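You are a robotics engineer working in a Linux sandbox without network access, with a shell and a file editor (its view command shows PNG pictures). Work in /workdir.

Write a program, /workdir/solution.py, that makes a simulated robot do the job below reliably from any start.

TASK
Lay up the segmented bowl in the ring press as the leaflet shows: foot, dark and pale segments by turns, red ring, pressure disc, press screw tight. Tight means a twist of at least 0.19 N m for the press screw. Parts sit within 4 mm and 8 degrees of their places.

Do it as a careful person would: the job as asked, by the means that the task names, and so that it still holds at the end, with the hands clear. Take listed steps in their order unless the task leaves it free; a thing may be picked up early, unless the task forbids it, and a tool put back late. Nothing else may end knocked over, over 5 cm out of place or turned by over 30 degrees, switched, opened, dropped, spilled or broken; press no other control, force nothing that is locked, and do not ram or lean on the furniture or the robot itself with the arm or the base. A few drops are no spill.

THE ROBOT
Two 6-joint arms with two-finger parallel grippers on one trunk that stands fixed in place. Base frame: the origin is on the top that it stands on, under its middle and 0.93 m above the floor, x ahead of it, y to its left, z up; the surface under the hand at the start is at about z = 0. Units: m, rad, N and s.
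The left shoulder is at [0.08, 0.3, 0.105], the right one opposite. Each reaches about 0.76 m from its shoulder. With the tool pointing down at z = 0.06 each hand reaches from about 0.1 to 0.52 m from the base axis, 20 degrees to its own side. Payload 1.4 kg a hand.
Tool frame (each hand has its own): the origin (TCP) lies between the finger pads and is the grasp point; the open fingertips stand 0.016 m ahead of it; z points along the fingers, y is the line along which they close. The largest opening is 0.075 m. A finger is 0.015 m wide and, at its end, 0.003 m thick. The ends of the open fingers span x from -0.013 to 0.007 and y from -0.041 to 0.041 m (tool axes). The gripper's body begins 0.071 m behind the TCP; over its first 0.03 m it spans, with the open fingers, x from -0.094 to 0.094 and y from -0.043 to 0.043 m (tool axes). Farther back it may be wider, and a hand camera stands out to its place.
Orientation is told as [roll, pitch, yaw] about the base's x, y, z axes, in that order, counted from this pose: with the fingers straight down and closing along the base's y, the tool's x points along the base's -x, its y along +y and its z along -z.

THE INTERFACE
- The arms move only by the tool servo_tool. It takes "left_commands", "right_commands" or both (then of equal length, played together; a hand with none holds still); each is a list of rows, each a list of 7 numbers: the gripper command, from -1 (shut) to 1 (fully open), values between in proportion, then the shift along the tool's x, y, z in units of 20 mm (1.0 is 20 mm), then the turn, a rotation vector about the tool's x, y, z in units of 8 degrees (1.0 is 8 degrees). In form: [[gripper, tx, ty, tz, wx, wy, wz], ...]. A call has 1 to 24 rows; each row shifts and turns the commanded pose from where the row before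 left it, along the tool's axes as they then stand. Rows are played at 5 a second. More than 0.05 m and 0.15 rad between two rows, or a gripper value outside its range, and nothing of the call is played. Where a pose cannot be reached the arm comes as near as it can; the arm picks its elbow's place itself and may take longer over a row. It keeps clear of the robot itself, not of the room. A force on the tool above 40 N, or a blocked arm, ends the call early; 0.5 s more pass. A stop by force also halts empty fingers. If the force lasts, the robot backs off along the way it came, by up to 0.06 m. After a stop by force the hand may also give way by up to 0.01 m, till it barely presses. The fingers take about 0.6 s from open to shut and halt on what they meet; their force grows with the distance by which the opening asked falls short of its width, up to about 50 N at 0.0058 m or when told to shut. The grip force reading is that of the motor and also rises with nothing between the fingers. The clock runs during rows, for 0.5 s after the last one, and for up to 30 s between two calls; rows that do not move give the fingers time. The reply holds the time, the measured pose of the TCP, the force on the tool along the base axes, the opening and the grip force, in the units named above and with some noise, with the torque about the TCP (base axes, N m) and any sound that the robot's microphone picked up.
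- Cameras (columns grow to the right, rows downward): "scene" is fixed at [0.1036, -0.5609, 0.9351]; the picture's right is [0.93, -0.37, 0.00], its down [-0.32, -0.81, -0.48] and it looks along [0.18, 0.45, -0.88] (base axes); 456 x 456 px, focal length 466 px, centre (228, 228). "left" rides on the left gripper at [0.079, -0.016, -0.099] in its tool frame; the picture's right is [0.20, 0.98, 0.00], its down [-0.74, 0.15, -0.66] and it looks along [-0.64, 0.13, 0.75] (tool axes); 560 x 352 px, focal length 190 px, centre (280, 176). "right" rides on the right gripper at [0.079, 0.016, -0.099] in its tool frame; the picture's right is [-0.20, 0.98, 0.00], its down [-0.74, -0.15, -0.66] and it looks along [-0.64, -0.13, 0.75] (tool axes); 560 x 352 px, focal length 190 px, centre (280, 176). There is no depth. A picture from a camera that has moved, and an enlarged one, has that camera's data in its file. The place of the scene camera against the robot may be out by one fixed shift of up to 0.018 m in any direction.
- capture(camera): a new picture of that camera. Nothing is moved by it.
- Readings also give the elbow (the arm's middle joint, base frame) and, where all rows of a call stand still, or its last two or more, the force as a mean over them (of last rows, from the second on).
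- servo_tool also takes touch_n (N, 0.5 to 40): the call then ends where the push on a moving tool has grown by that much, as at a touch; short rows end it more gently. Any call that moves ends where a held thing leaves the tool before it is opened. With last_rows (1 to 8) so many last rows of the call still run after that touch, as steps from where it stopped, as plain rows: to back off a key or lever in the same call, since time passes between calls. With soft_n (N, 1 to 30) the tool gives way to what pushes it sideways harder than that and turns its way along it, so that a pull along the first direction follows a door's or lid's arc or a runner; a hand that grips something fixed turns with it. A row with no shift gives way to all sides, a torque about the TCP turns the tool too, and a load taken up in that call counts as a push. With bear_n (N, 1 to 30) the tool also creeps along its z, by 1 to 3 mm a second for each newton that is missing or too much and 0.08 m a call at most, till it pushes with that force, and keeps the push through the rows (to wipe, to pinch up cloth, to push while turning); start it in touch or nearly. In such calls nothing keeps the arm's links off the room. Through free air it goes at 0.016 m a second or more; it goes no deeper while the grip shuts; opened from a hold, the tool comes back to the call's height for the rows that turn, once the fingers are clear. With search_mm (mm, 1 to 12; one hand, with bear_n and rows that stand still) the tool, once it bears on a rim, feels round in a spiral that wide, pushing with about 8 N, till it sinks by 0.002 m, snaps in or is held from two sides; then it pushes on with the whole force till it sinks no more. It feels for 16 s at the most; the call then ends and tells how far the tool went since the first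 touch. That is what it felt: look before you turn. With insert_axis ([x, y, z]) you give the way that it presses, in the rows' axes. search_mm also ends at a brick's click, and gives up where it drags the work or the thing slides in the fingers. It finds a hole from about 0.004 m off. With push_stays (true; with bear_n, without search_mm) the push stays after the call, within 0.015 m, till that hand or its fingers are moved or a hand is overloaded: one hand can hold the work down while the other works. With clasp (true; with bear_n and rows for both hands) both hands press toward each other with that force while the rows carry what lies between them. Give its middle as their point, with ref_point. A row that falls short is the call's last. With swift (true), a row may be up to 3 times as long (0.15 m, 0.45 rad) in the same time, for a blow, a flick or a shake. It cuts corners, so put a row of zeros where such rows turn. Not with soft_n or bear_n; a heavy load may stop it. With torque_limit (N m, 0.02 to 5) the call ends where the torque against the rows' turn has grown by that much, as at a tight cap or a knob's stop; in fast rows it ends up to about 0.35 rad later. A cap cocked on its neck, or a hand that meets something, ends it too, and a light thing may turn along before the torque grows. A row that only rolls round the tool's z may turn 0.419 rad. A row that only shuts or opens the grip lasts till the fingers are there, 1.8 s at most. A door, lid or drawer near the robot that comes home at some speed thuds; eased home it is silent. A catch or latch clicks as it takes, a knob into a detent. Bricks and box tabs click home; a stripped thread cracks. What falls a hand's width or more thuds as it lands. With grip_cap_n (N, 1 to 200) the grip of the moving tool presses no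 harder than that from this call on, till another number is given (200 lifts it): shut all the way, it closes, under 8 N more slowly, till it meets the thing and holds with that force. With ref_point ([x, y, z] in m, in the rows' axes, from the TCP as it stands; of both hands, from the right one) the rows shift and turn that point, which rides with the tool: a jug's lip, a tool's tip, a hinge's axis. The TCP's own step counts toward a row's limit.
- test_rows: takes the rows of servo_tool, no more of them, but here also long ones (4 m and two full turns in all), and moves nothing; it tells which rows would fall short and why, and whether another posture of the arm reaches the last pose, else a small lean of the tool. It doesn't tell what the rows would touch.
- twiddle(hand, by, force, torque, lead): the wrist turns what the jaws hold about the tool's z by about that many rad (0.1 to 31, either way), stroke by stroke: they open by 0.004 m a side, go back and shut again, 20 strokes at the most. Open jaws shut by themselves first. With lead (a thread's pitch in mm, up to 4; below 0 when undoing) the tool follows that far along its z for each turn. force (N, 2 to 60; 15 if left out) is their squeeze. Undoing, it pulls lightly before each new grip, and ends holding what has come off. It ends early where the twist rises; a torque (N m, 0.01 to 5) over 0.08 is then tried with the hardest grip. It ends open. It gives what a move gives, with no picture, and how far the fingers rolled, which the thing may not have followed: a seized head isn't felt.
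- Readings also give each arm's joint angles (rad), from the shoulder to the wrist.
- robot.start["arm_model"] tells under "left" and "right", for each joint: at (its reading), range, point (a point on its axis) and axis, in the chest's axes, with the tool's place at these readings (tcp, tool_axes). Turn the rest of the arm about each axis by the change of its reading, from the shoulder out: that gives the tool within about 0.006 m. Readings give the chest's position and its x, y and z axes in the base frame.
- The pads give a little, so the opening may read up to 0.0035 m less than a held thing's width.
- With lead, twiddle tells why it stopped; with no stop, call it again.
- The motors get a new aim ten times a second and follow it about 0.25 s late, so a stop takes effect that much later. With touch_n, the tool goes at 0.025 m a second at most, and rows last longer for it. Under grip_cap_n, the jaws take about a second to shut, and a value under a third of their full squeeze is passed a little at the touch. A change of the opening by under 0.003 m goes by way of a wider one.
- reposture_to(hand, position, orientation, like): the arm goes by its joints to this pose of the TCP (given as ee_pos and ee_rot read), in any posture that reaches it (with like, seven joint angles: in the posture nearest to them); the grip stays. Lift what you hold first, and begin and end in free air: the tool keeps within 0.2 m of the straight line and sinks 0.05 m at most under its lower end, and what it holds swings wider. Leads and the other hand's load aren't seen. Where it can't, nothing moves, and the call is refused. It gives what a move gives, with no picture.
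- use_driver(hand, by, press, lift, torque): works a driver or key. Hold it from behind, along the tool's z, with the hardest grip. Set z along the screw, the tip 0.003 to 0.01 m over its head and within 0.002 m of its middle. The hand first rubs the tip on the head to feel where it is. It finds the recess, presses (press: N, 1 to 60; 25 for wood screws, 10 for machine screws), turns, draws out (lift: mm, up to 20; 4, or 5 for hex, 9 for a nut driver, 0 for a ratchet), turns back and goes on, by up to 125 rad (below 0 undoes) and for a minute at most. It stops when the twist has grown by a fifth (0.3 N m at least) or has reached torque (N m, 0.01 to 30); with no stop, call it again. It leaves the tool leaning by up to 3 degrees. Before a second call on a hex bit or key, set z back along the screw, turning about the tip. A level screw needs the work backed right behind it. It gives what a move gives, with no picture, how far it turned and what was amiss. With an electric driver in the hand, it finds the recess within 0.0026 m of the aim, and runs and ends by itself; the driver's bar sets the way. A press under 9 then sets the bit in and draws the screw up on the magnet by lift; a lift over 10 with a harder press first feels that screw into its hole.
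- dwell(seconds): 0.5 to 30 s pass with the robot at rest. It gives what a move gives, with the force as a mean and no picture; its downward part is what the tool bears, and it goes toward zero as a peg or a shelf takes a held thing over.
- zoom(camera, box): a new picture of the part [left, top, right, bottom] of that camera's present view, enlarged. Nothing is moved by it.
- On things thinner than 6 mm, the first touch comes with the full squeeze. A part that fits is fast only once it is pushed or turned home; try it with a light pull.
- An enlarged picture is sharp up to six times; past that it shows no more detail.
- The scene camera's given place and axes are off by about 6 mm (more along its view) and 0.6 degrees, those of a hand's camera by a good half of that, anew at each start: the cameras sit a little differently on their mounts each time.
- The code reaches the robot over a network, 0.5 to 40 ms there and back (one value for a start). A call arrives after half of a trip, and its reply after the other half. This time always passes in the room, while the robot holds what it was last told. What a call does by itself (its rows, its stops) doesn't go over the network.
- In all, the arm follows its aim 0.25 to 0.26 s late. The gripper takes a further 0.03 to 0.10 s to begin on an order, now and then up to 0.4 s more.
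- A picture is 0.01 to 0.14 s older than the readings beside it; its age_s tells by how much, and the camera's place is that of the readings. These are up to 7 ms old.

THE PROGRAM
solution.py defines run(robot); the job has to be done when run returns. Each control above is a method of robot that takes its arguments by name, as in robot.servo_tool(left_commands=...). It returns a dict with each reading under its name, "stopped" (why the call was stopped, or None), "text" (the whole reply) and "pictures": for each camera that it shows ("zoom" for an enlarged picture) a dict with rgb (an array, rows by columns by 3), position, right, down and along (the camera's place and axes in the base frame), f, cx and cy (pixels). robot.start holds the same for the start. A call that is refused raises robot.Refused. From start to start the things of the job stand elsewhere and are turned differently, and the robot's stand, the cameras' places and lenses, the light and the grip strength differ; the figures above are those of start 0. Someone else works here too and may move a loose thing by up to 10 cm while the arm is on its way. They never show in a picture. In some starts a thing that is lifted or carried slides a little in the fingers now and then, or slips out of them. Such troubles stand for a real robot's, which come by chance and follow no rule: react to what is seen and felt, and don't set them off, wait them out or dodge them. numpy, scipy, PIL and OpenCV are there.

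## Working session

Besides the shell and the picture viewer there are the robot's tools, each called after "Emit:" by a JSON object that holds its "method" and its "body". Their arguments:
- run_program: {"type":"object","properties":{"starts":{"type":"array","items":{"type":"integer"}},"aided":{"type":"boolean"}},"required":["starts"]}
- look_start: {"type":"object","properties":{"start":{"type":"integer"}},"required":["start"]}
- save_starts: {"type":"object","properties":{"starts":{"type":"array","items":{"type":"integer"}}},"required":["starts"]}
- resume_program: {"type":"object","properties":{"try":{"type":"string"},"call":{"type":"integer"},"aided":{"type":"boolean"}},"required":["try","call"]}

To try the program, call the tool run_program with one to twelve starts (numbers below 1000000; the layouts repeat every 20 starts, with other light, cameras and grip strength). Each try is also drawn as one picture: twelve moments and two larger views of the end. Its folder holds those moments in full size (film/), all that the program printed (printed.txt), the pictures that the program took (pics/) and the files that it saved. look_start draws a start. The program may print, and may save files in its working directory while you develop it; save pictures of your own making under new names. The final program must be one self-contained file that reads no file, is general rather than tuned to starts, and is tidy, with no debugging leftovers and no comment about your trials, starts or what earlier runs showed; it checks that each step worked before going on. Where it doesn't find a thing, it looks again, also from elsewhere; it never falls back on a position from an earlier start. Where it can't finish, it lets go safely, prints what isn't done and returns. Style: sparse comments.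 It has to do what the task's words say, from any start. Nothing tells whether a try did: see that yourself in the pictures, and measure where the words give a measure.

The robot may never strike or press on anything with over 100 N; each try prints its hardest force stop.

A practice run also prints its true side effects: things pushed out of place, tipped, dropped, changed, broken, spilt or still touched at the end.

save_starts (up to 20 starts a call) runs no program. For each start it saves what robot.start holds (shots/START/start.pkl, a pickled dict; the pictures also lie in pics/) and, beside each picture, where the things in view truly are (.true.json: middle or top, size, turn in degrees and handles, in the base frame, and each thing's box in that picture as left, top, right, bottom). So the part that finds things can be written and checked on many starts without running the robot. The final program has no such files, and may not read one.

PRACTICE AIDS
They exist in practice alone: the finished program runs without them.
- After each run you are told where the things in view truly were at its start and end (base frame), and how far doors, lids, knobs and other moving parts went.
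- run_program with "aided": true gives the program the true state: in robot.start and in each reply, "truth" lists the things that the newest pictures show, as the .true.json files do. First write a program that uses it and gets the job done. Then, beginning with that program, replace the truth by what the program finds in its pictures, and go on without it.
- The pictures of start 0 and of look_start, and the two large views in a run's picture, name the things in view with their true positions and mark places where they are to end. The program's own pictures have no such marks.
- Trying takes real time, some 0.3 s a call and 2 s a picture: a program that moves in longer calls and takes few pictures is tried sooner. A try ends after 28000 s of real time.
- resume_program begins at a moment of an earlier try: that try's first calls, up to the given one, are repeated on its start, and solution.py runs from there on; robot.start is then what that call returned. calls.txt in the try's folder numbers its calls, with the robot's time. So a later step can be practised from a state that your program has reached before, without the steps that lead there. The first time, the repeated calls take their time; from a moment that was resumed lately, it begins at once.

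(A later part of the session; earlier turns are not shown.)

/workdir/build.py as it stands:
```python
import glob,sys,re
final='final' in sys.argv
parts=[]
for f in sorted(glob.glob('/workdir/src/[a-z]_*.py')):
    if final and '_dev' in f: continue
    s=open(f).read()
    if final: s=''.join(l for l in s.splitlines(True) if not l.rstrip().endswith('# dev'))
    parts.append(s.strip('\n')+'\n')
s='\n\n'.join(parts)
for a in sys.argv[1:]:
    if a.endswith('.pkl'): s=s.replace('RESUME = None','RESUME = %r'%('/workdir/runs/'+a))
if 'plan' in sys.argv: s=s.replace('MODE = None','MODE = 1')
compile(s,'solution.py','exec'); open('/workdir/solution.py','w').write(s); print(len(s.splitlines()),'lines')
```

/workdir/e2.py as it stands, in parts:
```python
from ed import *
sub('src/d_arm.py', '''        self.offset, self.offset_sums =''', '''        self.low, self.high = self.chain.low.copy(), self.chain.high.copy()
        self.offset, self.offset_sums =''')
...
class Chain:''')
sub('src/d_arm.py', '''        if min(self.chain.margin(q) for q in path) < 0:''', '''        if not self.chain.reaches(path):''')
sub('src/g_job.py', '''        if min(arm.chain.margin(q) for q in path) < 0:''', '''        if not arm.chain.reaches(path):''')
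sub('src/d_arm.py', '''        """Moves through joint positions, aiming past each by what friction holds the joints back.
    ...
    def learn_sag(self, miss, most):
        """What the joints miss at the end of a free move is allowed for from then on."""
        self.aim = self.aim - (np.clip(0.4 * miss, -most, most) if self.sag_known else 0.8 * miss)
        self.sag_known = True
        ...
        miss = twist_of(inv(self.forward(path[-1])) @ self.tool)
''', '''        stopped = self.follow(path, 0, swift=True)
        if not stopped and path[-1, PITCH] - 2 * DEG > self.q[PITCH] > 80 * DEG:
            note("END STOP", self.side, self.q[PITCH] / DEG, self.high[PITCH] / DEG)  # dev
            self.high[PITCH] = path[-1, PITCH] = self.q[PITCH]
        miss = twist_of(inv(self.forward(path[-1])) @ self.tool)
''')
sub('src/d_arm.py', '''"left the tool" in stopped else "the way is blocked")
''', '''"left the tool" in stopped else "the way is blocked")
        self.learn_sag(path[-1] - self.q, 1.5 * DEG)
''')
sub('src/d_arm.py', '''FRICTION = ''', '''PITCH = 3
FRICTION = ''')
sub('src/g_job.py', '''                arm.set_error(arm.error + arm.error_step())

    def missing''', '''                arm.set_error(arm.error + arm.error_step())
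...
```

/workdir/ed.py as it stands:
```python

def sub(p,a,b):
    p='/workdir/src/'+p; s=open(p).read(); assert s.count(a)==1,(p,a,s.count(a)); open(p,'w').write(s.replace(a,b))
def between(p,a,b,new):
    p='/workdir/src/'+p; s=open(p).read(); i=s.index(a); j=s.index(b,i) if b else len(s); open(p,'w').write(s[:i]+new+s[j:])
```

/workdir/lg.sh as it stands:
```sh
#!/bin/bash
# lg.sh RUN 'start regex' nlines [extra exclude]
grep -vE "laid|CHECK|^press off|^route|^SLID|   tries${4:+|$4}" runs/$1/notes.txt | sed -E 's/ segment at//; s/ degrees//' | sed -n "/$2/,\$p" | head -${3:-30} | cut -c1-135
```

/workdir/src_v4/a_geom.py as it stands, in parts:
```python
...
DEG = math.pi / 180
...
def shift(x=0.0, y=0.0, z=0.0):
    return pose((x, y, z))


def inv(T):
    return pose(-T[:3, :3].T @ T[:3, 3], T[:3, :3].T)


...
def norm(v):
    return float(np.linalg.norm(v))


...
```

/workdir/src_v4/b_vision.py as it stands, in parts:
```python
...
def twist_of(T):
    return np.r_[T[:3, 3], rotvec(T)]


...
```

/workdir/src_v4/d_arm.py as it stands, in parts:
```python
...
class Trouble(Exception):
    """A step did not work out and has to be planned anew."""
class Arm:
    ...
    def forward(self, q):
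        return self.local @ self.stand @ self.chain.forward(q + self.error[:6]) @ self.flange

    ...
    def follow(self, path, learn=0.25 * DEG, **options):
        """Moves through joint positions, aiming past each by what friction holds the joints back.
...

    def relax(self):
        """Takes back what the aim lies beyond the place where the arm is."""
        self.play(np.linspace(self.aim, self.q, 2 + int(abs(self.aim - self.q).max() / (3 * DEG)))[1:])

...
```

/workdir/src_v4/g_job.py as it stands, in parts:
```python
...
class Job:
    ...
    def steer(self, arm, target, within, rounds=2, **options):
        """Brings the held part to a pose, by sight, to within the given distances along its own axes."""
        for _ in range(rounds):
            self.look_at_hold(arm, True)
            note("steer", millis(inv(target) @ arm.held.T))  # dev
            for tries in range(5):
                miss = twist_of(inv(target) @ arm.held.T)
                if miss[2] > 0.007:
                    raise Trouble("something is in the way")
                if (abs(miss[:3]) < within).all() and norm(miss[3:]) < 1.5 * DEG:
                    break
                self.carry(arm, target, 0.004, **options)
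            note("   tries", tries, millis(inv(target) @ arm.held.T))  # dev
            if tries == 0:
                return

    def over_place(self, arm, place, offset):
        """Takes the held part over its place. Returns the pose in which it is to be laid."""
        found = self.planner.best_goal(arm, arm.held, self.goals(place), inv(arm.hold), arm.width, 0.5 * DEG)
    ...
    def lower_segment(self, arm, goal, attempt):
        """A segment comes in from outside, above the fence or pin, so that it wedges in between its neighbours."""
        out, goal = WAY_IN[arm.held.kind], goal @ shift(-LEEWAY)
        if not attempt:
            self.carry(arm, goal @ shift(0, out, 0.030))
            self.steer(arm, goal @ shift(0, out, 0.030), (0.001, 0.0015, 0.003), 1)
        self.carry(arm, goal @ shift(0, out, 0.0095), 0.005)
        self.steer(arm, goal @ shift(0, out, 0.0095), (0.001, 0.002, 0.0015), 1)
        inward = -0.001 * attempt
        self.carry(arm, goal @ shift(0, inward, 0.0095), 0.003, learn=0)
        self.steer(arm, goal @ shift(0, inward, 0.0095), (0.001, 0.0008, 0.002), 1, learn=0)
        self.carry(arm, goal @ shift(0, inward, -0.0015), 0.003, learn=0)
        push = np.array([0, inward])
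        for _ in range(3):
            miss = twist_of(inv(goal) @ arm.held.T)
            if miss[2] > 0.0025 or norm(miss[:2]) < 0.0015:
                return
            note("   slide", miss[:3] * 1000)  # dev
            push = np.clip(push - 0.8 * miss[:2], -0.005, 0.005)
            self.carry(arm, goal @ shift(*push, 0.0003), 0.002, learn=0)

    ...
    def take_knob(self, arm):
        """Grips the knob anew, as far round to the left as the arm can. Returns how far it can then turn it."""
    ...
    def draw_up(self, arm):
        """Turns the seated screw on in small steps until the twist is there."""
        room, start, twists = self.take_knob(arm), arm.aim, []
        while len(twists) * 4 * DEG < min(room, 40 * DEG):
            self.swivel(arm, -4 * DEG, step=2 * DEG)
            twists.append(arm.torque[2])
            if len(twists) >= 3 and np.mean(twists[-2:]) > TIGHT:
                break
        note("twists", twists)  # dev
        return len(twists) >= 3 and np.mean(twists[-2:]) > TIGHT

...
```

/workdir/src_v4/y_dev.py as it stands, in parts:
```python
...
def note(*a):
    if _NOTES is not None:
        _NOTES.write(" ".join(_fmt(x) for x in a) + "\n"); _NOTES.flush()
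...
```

```bash
cd /workdir && ./lg.sh 023_start37 'MOVE 199' 75 'hold|^press ' | head -50
```

```text
MOVE 199 222 walnut 0 left [359.3 134.7 26.2 0.4 1.0 -89.7] 7 3.02 False
near 228 0.779 0.983 [-0.9 1.7 -0.2 -1.1 0.1 -0.3]
near 231 0.802 1 [-0.2 0.4 -0.1 0.2 0.1 0.2]
grasp off [0.2 -0.5 1.3 0.4 0.1 -0.0]
in hand [-0.7 0.0 2.0 0.7 1.5 0.6]
PRESS MOVED [3.9 -5.9 0.0 0.0 0.0 -0.2]
steer [1.4 -0.1 -9.0 -0.7 1.0 -0.3]
steer [-0.3 -1.7 1.5 -0.1 0.3 0.1]
steer [-0.1 2.7 2.5 0.4 -0.7 0.2]
seat [1.3 -1.4 12.3 0.8 -0.9 -0.3] (1 -0.6 4.2)
steer [2.5 -0.9 1.8 0.2 0.1 -0.2]
steer [-2.8 3.7 0.3 0.5 -0.0 0.4]
seat [0.6 2.3 6.9 1.1 -0.7 0.5] (1.1 -2.2 3)
steer [2.8 -1.7 1.8 0.4 -0.6 -0.2]
steer [-2.0 4.4 -1.5 0.3 0.1 0.5]
seat [0.1 2.3 7.2 1.5 -0.8 0.7] (1.4 -1.1 2.6)
steer [1.9 -2.8 1.1 -0.2 -0.2 -0.4]
steer [-1.0 5.3 -1.7 0.5 0.1 0.4]
seat [-1.7 2.2 7.4 1.8 -0.6 0.7] (1.6 -0.5 1.6)
steer [3.9 -2.7 1.0 -0.3 -0.1 -0.5]
steer [-2.6 6.3 -0.7 0.9 0.4 0.3]
seat [-2.0 2.1 7.6 2.0 -1.0 1.1] (2.4 -0.7 2.9)
TROUBLE 309 the part does not go into its place
set down [-1.7 -0.5 0.4 -0.1 0.1 -0.0]
found 320 disc [455.0 -337.0 37.3 -0.6 0.1 -0.1] 0.54 1
MOVE 283 323 walnut 0 right [381.2 -11.5 25.6 -0.2 2.1 -30.0] 15 1.69 False
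found 326 walnut [369.2 -4.4 24.8 0.5 -1.3 -30.3] 0.705 1
found 326 block [446.6 145.8 37.7 -0.1 -0.2 -0.6] 0.73 1
found 328 screw [447.6 148.2 112.9 0.7 -0.7 29.1] 0.597 1
near 330 0.639 0.948 [0.2 0.2 -0.2 0.2 -0.4 -0.1]
near 332 0.489 0.913 [1.3 -0.7 0.4 0.8 -0.4 -0.6]
grasp off [0.8 -0.5 0.1 0.1 0.0 0.0]
in hand [-1.1 0.1 0.9 -0.0 0.1 -0.2]
steer [4.8 3.6 1.4 -0.3 -0.6 -0.3]
steer [-0.7 1.4 -1.2 0.1 2.5 0.4]
steer [0.9 1.2 1.1 -0.6 -0.6 0.0]
seat [-1.0 1.3 5.5 0.7 -0.1 -0.2] (-0.6 0.2 3.6)
steer [-3.6 1.3 -0.5 0.6 1.2 0.2]
steer [1.7 2.2 -1.3 -1.0 -0.5 -0.0]
seat [-0.7 -0.2 -0.6 -0.5 0.1 -0.2] (0.7 -0.2 3.3)
MOVE 318 365 maple 45 left [318.5 312.0 16.2 1.1 -0.3 -26.5] 6 1.59 False
near 373 0.651 0.913 [1.6 1.7 -1.2 -0.4 0.8 -0.0]
near 376 0.611 0.974 [1.2 -0.1 0.4 0.8 2.3 0.7]
grasp off [-0.7 0.8 -0.5 0.1 -0.2 -0.0]
in hand [-1.2 -0.0 -0.8 0.0 -0.0 0.6]
steer [-2.2 -0.6 -2.4 -0.3 -0.3 0.1]
steer [0.2 0.6 -1.1 0.4 0.6 0.3]
steer [0.8 1.0 -0.8 0.1 0.0 0.2]
   slide (1.26 1.11 1.05)
seat [-1.0 -0.2 1.1 -0.0 -0.6 -0.1] (2.5 -4 1.4)
```

```bash
cd /workdir && sed -i "s#'src/#'#" e2.py && python e2.py && python build.py && sed -n '1185,1212p' runs/023_start36/notes.txt | cut -c1-150; grep -n -A28 "MOVE 199" runs/023_start37/notes.txt | cut -c1-140
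```

```text
2336 lines
   tries 4 [14.0 1.4 4.5 0.1 -3.6 0.3]
hold 1120 0.833 0.978 [0.1 -0.2 0.7 -1.0 -2.0 0.0] gap 0.031
press 1120 (0.433 0.694 36)
steer [14.0 9.9 6.0 0.9 -5.4 1.1]
   tries 4 [13.5 9.7 5.7 2.1 -3.8 1.2]
hold 1127 0.826 0.967 [0.3 0.1 -0.1 -0.3 -1.2 -0.2] gap 0.031
press 1127 (0.253 0.455 33)
seat [13.8 6.5 14.3 1.4 -6.3 0.7] (-0.4 2.7 27.3)
TROUBLE 1127 the part does not go into its place
route 0.09 -0.000875 (-0.000602 0.028)
TROUBLE 1130 the way is blocked
route 0 0.002 (-0.00781 0.028)
TROUBLE 1133 the way is blocked
route 0 0.00648 (0.0287 0.0245)
TROUBLE 1137 the way is blocked
route 0 0.01 (0.03 0.028)
hold 1143 0.792 0.876 [1.4 0.1 1.3 -0.0 -8.6 -0.5] gap 0.031
SLID 1143 0.792 [1.4 0.1 1.3 -0.0 -8.6 -0.5]
set down [-15.0 19.7 1.6 4.5 3.0 -0.3]
found 1150 red [218.1 264.9 24.1 -0.0 -0.0 21.3] 0.747 1
CHECKPOINT 16 call 1149 t 906 cpu 71.6
MOVE 906 1150 red segment at 67.5 degrees left [218.1 264.9 24.1 -0.0 -0.0 21.3] 5 1.14 False
route 0 0.002 (0.0178 0.03)
found 1154 red [510.4 34.7 24.0 22.1 -5.0 150.6] 0.677 0
blocked [4.5 5.2 -2.8 -1.5 1.1 0.3] (1.4 1.2 0.2)
TROUBLE 1154 the hand met something
CHECKPOINT 16 call 1154 t 910 cpu 72.7
MOVE 910 1155 red segment at 67.5 degrees left [219.7 264.4 23.9 1.2 0.8 22.3] 6 3.2 False
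277:MOVE 199 222 walnut segment at 0 degrees left [359.3 134.7 26.2 0.4 1.0 -89.7] 7 3.02 False
278-route 0 0.00188 (0.0194 0.03)
279-route 0 0.00412 (0.03 0.0221)
280-near 228 0.779 0.983 [-0.9 1.7 -0.2 -1.1 0.1 -0.3]
281-near 231 0.802 1 [-0.2 0.4 -0.1 0.2 0.1 0.2]
282-grasp off [0.2 -0.5 1.3 0.4 0.1 -0.0]
283-hold 234 0.832 1 [-0.7 0.0 2.0 0.7 1.5 0.6] gap 0.0321
284-SLID 234 0.832 [-0.7 0.0 2.0 0.7 1.5 0.6]
285-in hand [-0.7 0.0 2.0 0.7 1.5 0.6]
286-route 0.09 0.002 (0.0184 0.0153)
287-hold 236 0.774 0.968 [-0.3 -0.2 0.1 -0.1 0.6 -0.1] gap 0.0321
288-press 236 (0.548 0.785 214)
289-press off [-8.0 6.2 -9.2 1.2 1.2 0.1]
290-hold 238 0.74 0.957 [0.1 0.1 -0.0 -0.0 -0.2 -0.0] gap 0.0321
291-press 238 (0.449 0.725 397)
292-PRESS MOVED [3.9 -5.9 0.0 0.0 0.0 -0.2]
293-press off [0.0 0.0 9.2 -1.7 -1.1 -0.0]
294-steer [1.4 -0.1 -9.0 -0.7 1.0 -0.3]
295-   tries 4 [0.7 0.5 -2.1 0.1 0.0 0.3]
296-hold 245 0.703 0.935 [-0.2 -0.2 0.1 -0.3 0.3 0.1] gap 0.0321
297-press 245 (0.517 0.847 352)
298-press off [1.1 0.7 -0.0 -0.0 -0.0 0.1]
299-steer [-0.3 -1.7 1.5 -0.1 0.3 0.1]
300-   tries 0 [-0.3 -1.7 1.5 -0.1 0.3 0.1]
301-hold 247 0.747 0.978 [0.4 0.3 -0.2 0.1 -0.3 0.0] gap 0.0321
302-press 247 (0.522 0.849 351)
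303-press off [-1.4 -1.0 -0.2 0.1 0.0 -0.1]
304-steer [-0.1 2.7 2.5 0.4 -0.7 0.2]
305-   tries 4 [0.9 -0.6 2.2 -0.0 -0.1 -0.1]
```

```bash
cd /workdir && cat src/e_scene.py
```

```text
# ---------------------------------------------------------------- what is known of the table

WORK_AREA = np.array([(0.09, -0.75), (0.575, 0.65)])
RAYS = ngon(math.cos(math.pi / 24), 24)
FLIP = turn(y=math.pi)


class Part:
    def __init__(self, kind, T):
        self.kind, self.T = kind, T
        self.goal = None
        self.score = 0.0
        self.seen = None
        self.failures = 0
        self.bad_grips = set()

    @property
    def item(self):
        return self.kind.shape, self.T

    @property
    def lift(self):
        return self.kind.lift if tilt_of(self.T) < 45 * DEG else 0.03

    def take(self, fit, view):
        upside_down = self.kind.two_sided and fit.T[2, 2] < -0.3
        T = fit.T @ FLIP if upside_down else fit.T
        twist = yaw_of(inv(self.T) @ T)
        self.T, self.score, self.seen = T @ turn(z=wrap(twist, self.kind.symmetry) - twist), fit.score, view


def apart(A, B):
    return norm(A[:3, 3] - B[:3, 3])


def match_outline(view, kind, centres, lengths, cut, ground):
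    """Poses of a kind whose outline fits rays cast from candidate centres in a blob, best first."""
    middle = centres.mean(axis=0)
    places = np.array([view.on_plane(middle, ground + z) for z in kind.heights])
    corners = np.einsum("hij,kj->hki", kind.rotations, kind.body.corners) + places[:, None]
    support = ((view.project(corners) - middle) @ RAYS.T).max(axis=1)
    reach = (support[:, None] / np.maximum(RAYS @ RAYS.T, 1e-3)).min(axis=2)
    millimetre = 1e-3 * view.f / norm(places[0] - view.camera[:3, 3])
    miss = ((lengths[:, None] - reach[None]) / (1.5 * millimetre + 0.7)).astype(np.float32)
    cost = np.where(miss > 0, np.minimum(miss ** 2, 2.5), np.minimum(miss ** 2, 9) * ~cut[:, None]).mean(axis=2)
    best = cost.argmin(axis=0)
    cost = cost.min(axis=0) + 0.15 * (kind.tilts > 0.1)
    found = []
    for h in np.argsort(cost)[:40]:
        R = kind.rotations[h]
        if cost[h] < 2.0 and all(np.trace(R.T @ T[:3, :3]) < 1 + 2 * math.cos(22 * DEG) for _, T in found):
            found.append((cost[h], pose(view.on_plane(centres[best[h]], ground + kind.heights[h]), R)))
    return found


class Scene:
    def __init__(self):
        self.press = None
        self.parts = []
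        xs, ys = (np.arange(low, high, 0.01) for low, high in WORK_AREA.T)
        self.cells = np.stack(np.meshgrid(xs, ys, [MAT_TOP], indexing="ij"), axis=-1)[:, :, 0]
        self.mat = np.zeros(self.cells.shape[:2], bool)

    def items(self, near=None, but=()):
        found = [part.item for part in self.parts if part not in but]
        if self.press is not None:
            found.append((PRESS, self.press))
        return [(shape, T) for shape, T in found if near is None or apart(T, near) < 0.2]

    def of_kind(self, kind):
        return [part for part in self.parts if part.kind is kind]

    def in_work_area(self, point):
        inside = ((point[:2] > WORK_AREA[0]) & (point[:2] < WORK_AREA[1])).all()
        return inside and (self.press is None or abs(point[1] - self.press[1, 3]) < 0.58)

    def fence_guesses(self, view):
        """Poses of the press that the blue of its fence suggests."""
        points = view.on_plane(np.argwhere(view.mask("fence"))[:, ::-1], PRESS_TOP + 0.004)
        points = points[((points[:, :2] > WORK_AREA[0]) & (points[:, :2] < WORK_AREA[1])).all(axis=1), :2]
        if len(points) < 60:
            return []
        points = points[::max(1, len(points) // 400)]
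        centres = (points[::4, None] + 0.067 * RAYS).reshape(-1, 2)
        off = abs(np.linalg.norm(centres[:, None] - points, axis=2) - 0.067)
        centre = centres[np.exp(-(off / 0.007) ** 2).sum(axis=1).argmax()]
        return [pose((*centre, PRESS_TOP), rot(UP * yaw * DEG)) for yaw in (0, 11, -11, 22)]

    def landmark(self, held):
        """The press and what may hide it. A held disc hides so much that the red ring then counts as part of it."""
        ring = [part for part in self.of_kind(RED) if part.goal and held and held.kind is DISC]
        shape = Shape(PRESS.material).join(PRESS, np.eye(4)) if ring else PRESS
        for part in ring:
            shape.join(RED.shape, inv(self.press) @ part.T)
        return shape, [part.item for part in self.parts if part not in ring]

    def sight_press(self, arm, view):
        """Finds the press in the picture, and from it the camera's true pose."""
        shape, others = self.landmark(arm.held)
        fits = []
        if len(arm.sightings) >= 3:
            fits.append(Fit(view, shape, self.press, spread(2, 1), others))
        if not fits or fits[0].cover < 0.6:
            for guess in self.fence_guesses(view):
                rough = Fit(view, PRESS, guess, spread(5, 3), others, reaches=(18, 9, 4))
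                fits.append(Fit(view, PRESS, rough.T, spread(8, 5), others, reaches=(7, 4, 3)))
        least = 100 if len(arm.sightings) < 6 else 50
        fit = max(fits, key=lambda fit: fit.score * (fit.count > least), default=None)
        note("press", view.number, fit and (fit.score, fit.cover, fit.count))  # dev
        if fit is None or fit.count <= least or fit.cover < 0.5:
            return False
        if self.press is None:
            self.press = pose((*fit.T[:2, 3], PRESS_TOP), rot(UP * wrap(yaw_of(fit.T), 45 * DEG)))
        twist = yaw_of(inv(self.press) @ fit.T)
        back = turn(z=wrap(twist, 45 * DEG) - twist)
        found, axes = fit.T @ back, np.kron(np.eye(2), back[:3, :3])
        if len(arm.sightings) >= 6 and (apart(found, self.press) > 0.008 or abs(wrap(twist, 45 * DEG)) > 3 * DEG):
            if fit.cover < 0.7 or fit.count < 150:
                return False
            self.move_press(pose((*found[:2, 3], PRESS_TOP), rot(UP * yaw_of(found))))
        note("press off", millis(inv(self.press) @ found))  # dev
        before = view.camera
        arm.calibrate(self.press, inv(before) @ found, axes.T @ fit.covariance @ axes)
        view.camera = arm.tool @ arm.mount
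        view.hand = [(shape, arm.tool) for shape, _ in view.hand]
        if arm.held:
            arm.held.T = view.camera @ inv(before) @ arm.held.T
        return True

    def sight_disc(self, arm, view):
        """Takes the camera's true pose from the laid disc, which hides the press from above."""
        disc = next(part for part in self.of_kind(DISC) if part.goal)
        fit = Fit(view, DISC.shape, disc.T, spread(2.5, 0.4), [screw.item for screw in self.of_kind(SCREW)])
        note("disc", view.number, fit.score, fit.cover, fit.count, millis(inv(disc.T) @ fit.T))  # dev
        if fit.count < 30 or fit.cover < 0.55:
            return False
        if arm.held and not np.allclose(arm.local, np.eye(4)) and norm((fit.T - disc.T)[:2, 3]) > 0.0025:
            note("DISC MOVED")  # dev
            disc.T = pose((*fit.T[:2, 3], disc.T[2, 3]), disc.T[:3, :3])
        change = disc.T @ inv(fit.T)
        arm.local, view.camera = change @ arm.local, change @ view.camera
        view.hand = [(shape, arm.tool) for shape, _ in view.hand]
        if arm.held:
            arm.held.T = change @ arm.held.T
        return True

    def move_press(self, T):
        note("PRESS MOVED", millis(inv(self.press) @ T))  # dev
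        for part in self.parts:
            if part.goal is not None:
                part.T = T @ inv(self.press) @ part.T
        self.press = T

    def showing(self, view, part):
        """The share of a part that the picture should show."""
        corners = part.kind.body.corners
        points = apply(part.T, 0.75 * corners + 0.25 * corners.mean(axis=0))
        local = apply(inv(view.camera), points)
        clear = view.inside(view.pixels(local), 6) & (local[:, 2] > 0.03)
        if clear.any():
            top = apply(part.T, corners)[:, 2].max()
            eye = view.camera[:3, 3]
            rise = np.clip((top - points[:, 2]) / np.maximum(eye[2] - points[:, 2], 0.01), 0, 0.5)
            clear &= ~hidden_by(view, points + rise[:, None] * (eye - points), self.items(part.T, [part]))
        return clear.mean()

    def is_gone(self, view, part):
        """Whether the part's place shows little of its colour that other parts do not account for."""
        if part.kind.count == 1 and all(other is part or other.score < part.score - 0.1 for other in self.of_kind(part.kind)):
            return False
        own = view.outline([(part.kind.body, part.T)]) & ~view.outline(view.hand)
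        others = view.outline([other.item for other in self.parts if other.seen is view or other.goal], 2)
        return (view.mask(part.kind.shape.material) & own & ~others).sum() < 0.3 * own.sum()

    def observe(self, view, held=None):
        """Updates the loose parts that the picture shows, drops those that are gone and adds new ones."""
        doubtful = {}
        for part in [part for part in self.parts if part is not held and part.goal is None]:
            if view.f / apart(part.T, view.camera) < 450 or self.showing(view, part) < 0.7:
                continue
            fit = Fit(view, part.kind.shape, part.T, spread(3, 3), self.items(part.T, [part]))
            if self.convincing(view, part.kind, fit):
                part.take(fit, view)
            if part.seen is not view or fit.score < 0.62:
                doubtful[part] = fit.score if part.seen is view else 0.0
        for material in ("red", "walnut", "foot", "hub", "maple"):
            self.detect(view, material, doubtful)
        self.find_screw_in_block(view)
        self.detect(view, "black", doubtful)
        for part in doubtful:
            if part in self.parts and part.seen is not view and self.is_gone(view, part):
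                note("gone", view.number, part.kind.name, millis(part.T))  # dev
                self.parts.remove(part)
        self.map_mat(view)
        record(view, self)  # dev

    def convincing(self, view, kind, fit):
        least = {DISC: 0.48, SCREW: np.clip(1.18 - fit.cover, 0.36, 0.48)}.get(kind, 0.42)
        if fit.score < least or fit.cover < 0.62 or not self.in_work_area(fit.T[:3, 3]):
            return False
        hand = view.outline(view.hand)
        inner = view.outline([(kind.body, fit.T)], -1) & ~hand
        if kind is DISC:
            plate = view.rgb[view.outline([(kind.shape, fit.T)], -1) & ~hand & ~inner]
            if not len(plate) or np.median(view.likeness(plate, "pale")) < 0.3:
                return False
        low = apply(fit.T, kind.shape.corners)[:, 2].min()
        high = 0.105 if self.press is not None and apart(fit.T, self.press) < 0.16 else 0.045
        return inner.any() and view.mask(kind.shape.material)[inner].mean() > 0.6 and -0.02 < low < high

    @staticmethod
    def in_full_view(view, kind, fit):
        """Whether enough of a new find shows to tell it from scraps of other things."""
        if kind is SCREW and tilt_of(fit.T) > 45 * DEG and unit((view.camera - fit.T)[:3, 3]) @ fit.T[:3, 2] > 0.8:
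            return False
        points = apply(fit.T, kind.shape.corners)
        clear = view.inside(view.project(points)) & ~hidden_by(view, points, ())
        return clear.mean() >= (0.7 if kind in (DISC, SCREW) else 0.5)

    def find_screw_in_block(self, view):
        for block in self.of_kind(BLOCK):
            if block.seen is view and not any(apart(screw.T, block.T) < 0.1 for screw in self.of_kind(SCREW)):
                guesses = [block.T @ shift(z=0.077) @ turn(z=yaw * DEG) for yaw in (0, 20, 40)]
                fit = max((Fit(view, SCREW.shape, T, spread(3, (3, 3, 10)), self.items(T)) for T in guesses),
                          key=lambda fit: fit.score)
                if self.convincing(view, SCREW, fit) and self.in_full_view(view, SCREW, fit):
                    self.admit(view, SCREW, fit, {})

    def detect(self, view, material, doubtful):
        known = [part.item for part in self.parts if part not in doubtful]
        if material != "hub":
            known += [part.item for part in doubtful if part.kind is DISC]
        covered = view.outline(view.hand + known, 2)
        contours, _ = cv2.findContours((view.mask(material) & ~covered).astype(np.uint8), cv2.RETR_EXTERNAL,
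                                       cv2.CHAIN_APPROX_NONE)
        blobs = cv2.drawContours(np.zeros(covered.shape, np.uint8), contours, -1, 1, -1) * ~covered
        depth = cv2.distanceTransform(np.pad(blobs, 1), cv2.DIST_L2, 5)[1:-1, 1:-1]
        rows, columns = np.nonzero(depth > 3)
        size = np.zeros(len(rows))
        for height in (0.11, 0.03) if material == "black" else (0.03,):
            ground = view.on_plane(np.c_[columns, rows], height)
            within = ((ground[:, :2] > WORK_AREA[0]) & (ground[:, :2] < WORK_AREA[1])).all(axis=1)
            size[within] = (depth[rows, columns] * np.linalg.norm(ground - view.camera[:3, 3], axis=1) / view.f)[within]
        left = size > 0.007 + 0.002 * (material != "black")
        for _ in range(16):
            if not left.any():
                break
            peak = np.argmax(size * left)
            seed, radius = np.array([columns[peak], rows[peak]]), depth[rows[peak], columns[peak]]
            left &= np.hypot(columns - seed[0], rows - seed[1]) > 1.2 * radius
            found = self.identify(view, material, np.where(covered, 2, blobs), seed, radius, doubtful)
            if found:
                kind, fit = found
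                taken = view.outline([(kind.shape, fit.T)], 2)
                covered |= taken
                left &= ~taken[rows, columns]
                self.admit(view, kind, fit, doubtful)

    def identify(self, view, material, blobs, seed, radius, doubtful):
        """The kind and pose that best explain the blob round a seed pixel."""
        grid = np.linspace(-0.6, 0.6, 7) * radius
        centres = seed + box(grid, grid)
        steps = np.linspace(0, 4 * radius, 64)
        spots = np.round(centres[:, None, None] + RAYS[None, :, None] * steps[:, None]).astype(int) + 1
        state = np.pad(blobs, 1, constant_values=2)[np.clip(spots[..., 1], 0, view.size[1] + 1),
                                                    np.clip(spots[..., 0], 0, view.size[0] + 1)]
        state[..., -1] = 0
        ends = (state != 1).argmax(axis=2)
        cut = np.take_along_axis(state, ends[..., None], 2)[..., 0] == 2
        if cut.mean() > 0.45:
            return None
        grounds = [0.0]
        if self.press is not None and norm(view.on_plane(seed, 0.07)[:2] - self.press[:2, 3]) < 0.11:
            grounds += [PRESS_TOP - MAT_TOP + layer * COURSE for layer in range(3)]
        best, best_score = None, 0.0
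        for kind in KINDS:
            if kind.shape.material != material:
                continue
            guesses = [guess for ground in grounds for guess in
                       match_outline(view, kind, centres, steps[ends] - steps[1] / 2, cut, ground)]
            guesses = [T for _, T in sorted(guesses, key=lambda guess: guess[0])[:14 if kind is SCREW else 6]]
            root, reaches = spread(4, 3 if kind in (DISC, BLOCK) else 6), (12, 5, 3)
            if kind is SCREW and all(doubtful.get(screw, 1.0) < 0.3 for screw in self.of_kind(SCREW)):
                # Shadows blur the outline of the black knob, so a missing screw is tried lying every way.
                guesses += [pose(view.on_plane(seed, z), R) for R, z in zip(kind.rotations[4:], kind.heights[4:])]
                root, reaches = spread(6, 6), (18, 8, 3)
            for T in guesses:
                others = self.items(T, list(doubtful))
                fit = Fit(view, kind.shape, T, root, others, reaches)
                if kind is SCREW and fit.cover > 0.55:
                    fit = Fit(view, kind.shape, fit.T, spread(3, (3, 3, 12)), others)
                score = fit.score - 0.04 * (8 * DEG < tilt_of(fit.T) < 70 * DEG)
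                if score > best_score and self.convincing(view, kind, fit) and self.in_full_view(view, kind, fit):
                    best, best_score = (kind, fit), score
                if best_score > 0.78:
                    return best
        return best

    def admit(self, view, kind, fit, doubtful):
        """Takes a find in, unless a better one stands against it."""
        def standing(part):
            if part in doubtful:
                return max(doubtful[part], part.score - (0.25 if part.kind is kind else 0.1))
            return 1.0 if part.seen is view and part in rivals else part.score - 0.05

        rivals = [part for part in self.parts if part.goal is None and (
            apart(part.T, fit.T) < 0.022 or clearance(kind.body, fit.T, [(part.kind.body, part.T)]) < -0.008)]
        if any(standing(part) > fit.score for part in rivals + self.of_kind(kind) * (kind.count == 1)):
            return
        part = next((part for part in rivals if part.kind is kind), None) or Part(kind, fit.T)
        note("found", view.number, kind.name, millis(fit.T), fit.score, len(rivals))  # dev
        if kind.count == 1:
            rivals += [other for other in self.of_kind(kind) if other.goal is None and other.score < fit.score - 0.1]
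        self.parts = [other for other in self.parts if other not in rivals] + [part]
        doubtful.pop(part, None)
        part.take(fit, view)

    def map_mat(self, view):
        local = apply(inv(view.camera), self.cells)
        pixels = view.pixels(local)
        seen = view.inside(pixels) & (local[..., 2] > 0.05)
        self.mat |= seen & (view.likeness(view.sample(pixels), "mat") > 0.5)
```

```bash
cd /workdir && python rv.py 023_start37 236 238 247 254 && grep -n -A22 "^press 247" runs/023_start37/notes.txt | cut -c1-100 | grep -E "press|seat|steer"
```

```text
302:press 247 (0.522 0.849 351)
303-press off [-1.4 -1.0 -0.2 0.1 0.0 -0.1]
304-steer [-0.1 2.7 2.5 0.4 -0.7 0.2]
307-press 254 (0.512 0.803 366)
308-press off [1.4 0.2 -0.5 -0.0 -0.0 0.1]
309-seat [1.3 -1.4 12.3 0.8 -0.9 -0.3] (1 -0.6 4.2)
311-press 257 (0.514 0.824 346)
312-press off [0.8 1.7 0.2 -0.0 -0.0 0.1]
313-steer [2.5 -0.9 1.8 0.2 0.1 -0.2]
316-press 262 (0.529 0.845 362)
317-press off [-1.9 -2.0 0.4 0.1 0.0 -0.2]
318-steer [-2.8 3.7 0.3 0.5 -0.0 0.4]
321-press 269 (0.506 0.811 349)
322-press off [0.1 -0.4 -0.1 -0.1 0.1 -0.1]
323-seat [0.6 2.3 6.9 1.1 -0.7 0.5] (1.1 -2.2 3)
```

View /workdir/v/a.png

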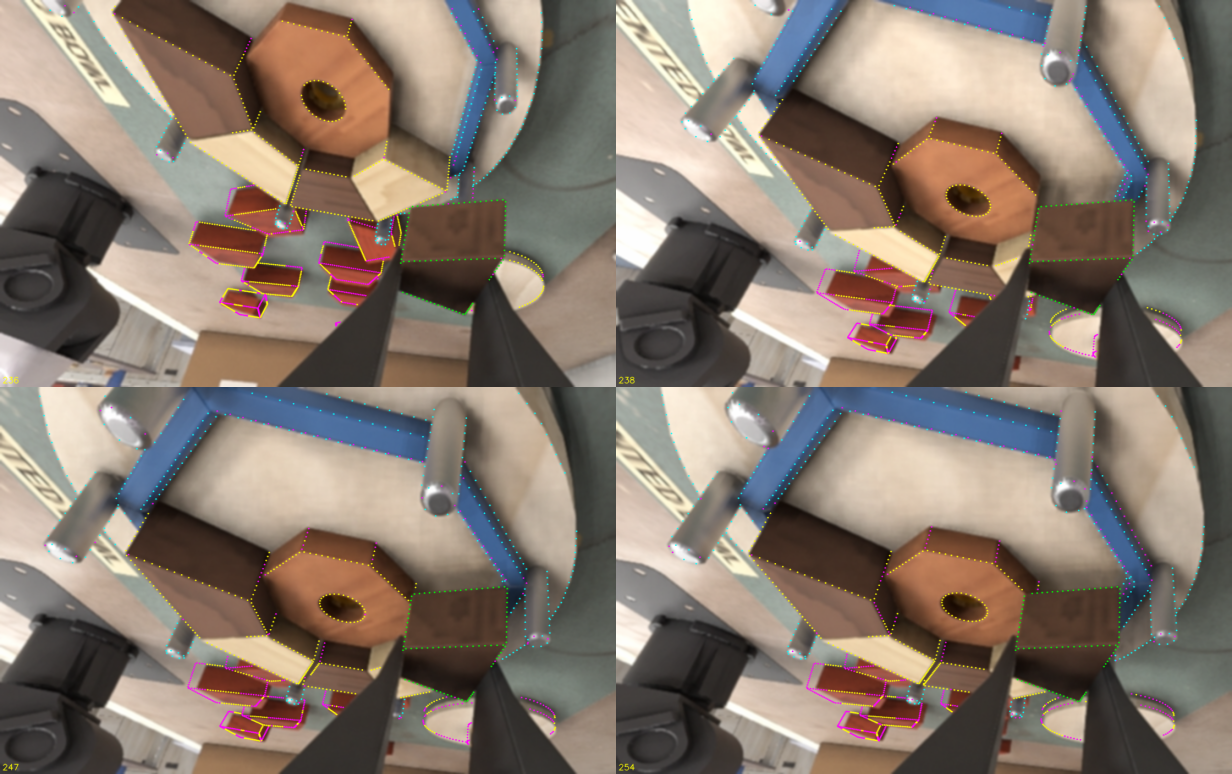

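```bash
cd /workdir && cat > e3.py <<'E'
from ed import *
between('d_arm.py', '''        stopped = self.follow(path, 0, swift=True)''', '''    def relax(self):''', '''        stopped = self.follow(path, 0, swift=True)
        end = path[-1]
        if not stopped:
            if end[PITCH] - 2 * DEG > self.q[PITCH] > 80 * DEG:
                # The wrist has come up against its end stop.
                note("END STOP", self.side, self.q[PITCH] / DEG, self.high[PITCH] / DEG)  # dev
                self.high[PITCH] = end[PITCH] = min(self.q[PITCH], self.high[PITCH])
            self.learn_sag(end - self.q, 1.5 * DEG)
        miss = twist_of(inv(self.forward(end)) @ self.tool)
        if stopped or norm(miss[:3]) > 0.025 or norm(miss[3:]) > 7 * DEG:
            self.relax()
            raise Trouble("the part has slipped out" if stopped and "left the tool" in stopped else "the way is blocked")

''')
sub('d_arm.py','''                self.high[PITCH] = end[PITCH] = min(self.q[PITCH], self.high[PITCH])
''','''                self.high[PITCH], end[PITCH] = min(self.q[PITCH], self.high[PITCH]), self.q[PITCH]
''')
sub('g_job.py','''            if tries == 0:
                return

    def over_place''','''            if tries == 0:
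                break
        return twist_of(inv(target) @ arm.held.T)

    def over_place''')
sub('g_job.py','''"""Brings the held part to a pose, by sight, to within the given distances along its own axes."""''','''"""Brings the held part to a pose by sight, to within the given distances along its axes. Returns the miss."""''')
sub('g_job.py','''            self.steer(arm, goal @ shift(0, out, 0.030), (0.001, 0.0015, 0.003), 1)
''','''            miss = self.steer(arm, goal @ shift(0, out, 0.030), (0.001, 0.0015, 0.003), 1)
            if abs(miss[0]) > 0.003 or abs(miss[1]) > 0.005:
                raise Trouble("the hand does not come to rest over the place")
''')
sub('g_job.py','''room, start, twists = self.take_knob(arm), arm.aim, []''','''room, twists = self.take_knob(arm), []''')
E
python e3.py; cat ed.py; sed -n '/def swing/,/def relax/p' src/d_arm.py; python build.py
```

```text
def sub(p,a,b):
    p='/workdir/src/'+p; s=open(p).read(); assert s.count(a)==1,(p,a,s.count(a)); open(p,'w').write(s.replace(a,b))
def between(p,a,b,new):
    p='/workdir/src/'+p; s=open(p).read(); i=s.index(a); j=s.index(b,i) if b else len(s); open(p,'w').write(s[:i]+new+s[j:])
    def swing(self, corners, step=0.06):
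        """Moves through free air by way of the given joint positions, easing in and out."""
        corners = np.array([self.q, *corners])
        lengths = []
        for a, b in zip(corners, corners[1:]):
            poses = [self.chain.forward(a + (b - a) * s) for s in np.linspace(0, 1, 5)]
            ways = np.array([twist_of(inv(u) @ v) for u, v in zip(poses, poses[1:])])
            lengths.append(4 * (np.linalg.norm(ways.reshape(-1, 2, 3), axis=2) / (step, 4 * step)).max() + 1e-6)
        marks = np.r_[0, np.cumsum(lengths)]
        count = math.ceil(marks[-1]) + 1
        speed = np.r_[0.5, np.ones(max(0, count - 2)), 0.5]
        along = np.cumsum(speed) / speed.sum() * marks[-1]
        path = np.array([np.interp(along, marks, joint) for joint in corners.T]).T
        stopped = self.follow(path, 0, swift=True)
        end = path[-1]
        if not stopped:
            if end[PITCH] - 2 * DEG > self.q[PITCH] > 80 * DEG:
                # The wrist has come up against its end stop.
                note("END STOP", self.side, self.q[PITCH] / DEG, self.high[PITCH] / DEG)  # dev
                self.high[PITCH], end[PITCH] = min(self.q[PITCH], self.high[PITCH]), self.q[PITCH]
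            self.learn_sag(end - self.q, 1.5 * DEG)
        miss = twist_of(inv(self.forward(end)) @ self.tool)
        if stopped or norm(miss[:3]) > 0.025 or norm(miss[3:]) > 7 * DEG:
            self.relax()
            raise Trouble("the part has slipped out" if stopped and "left the tool" in stopped else "the way is blocked")

    def relax(self):
2342 lines
```

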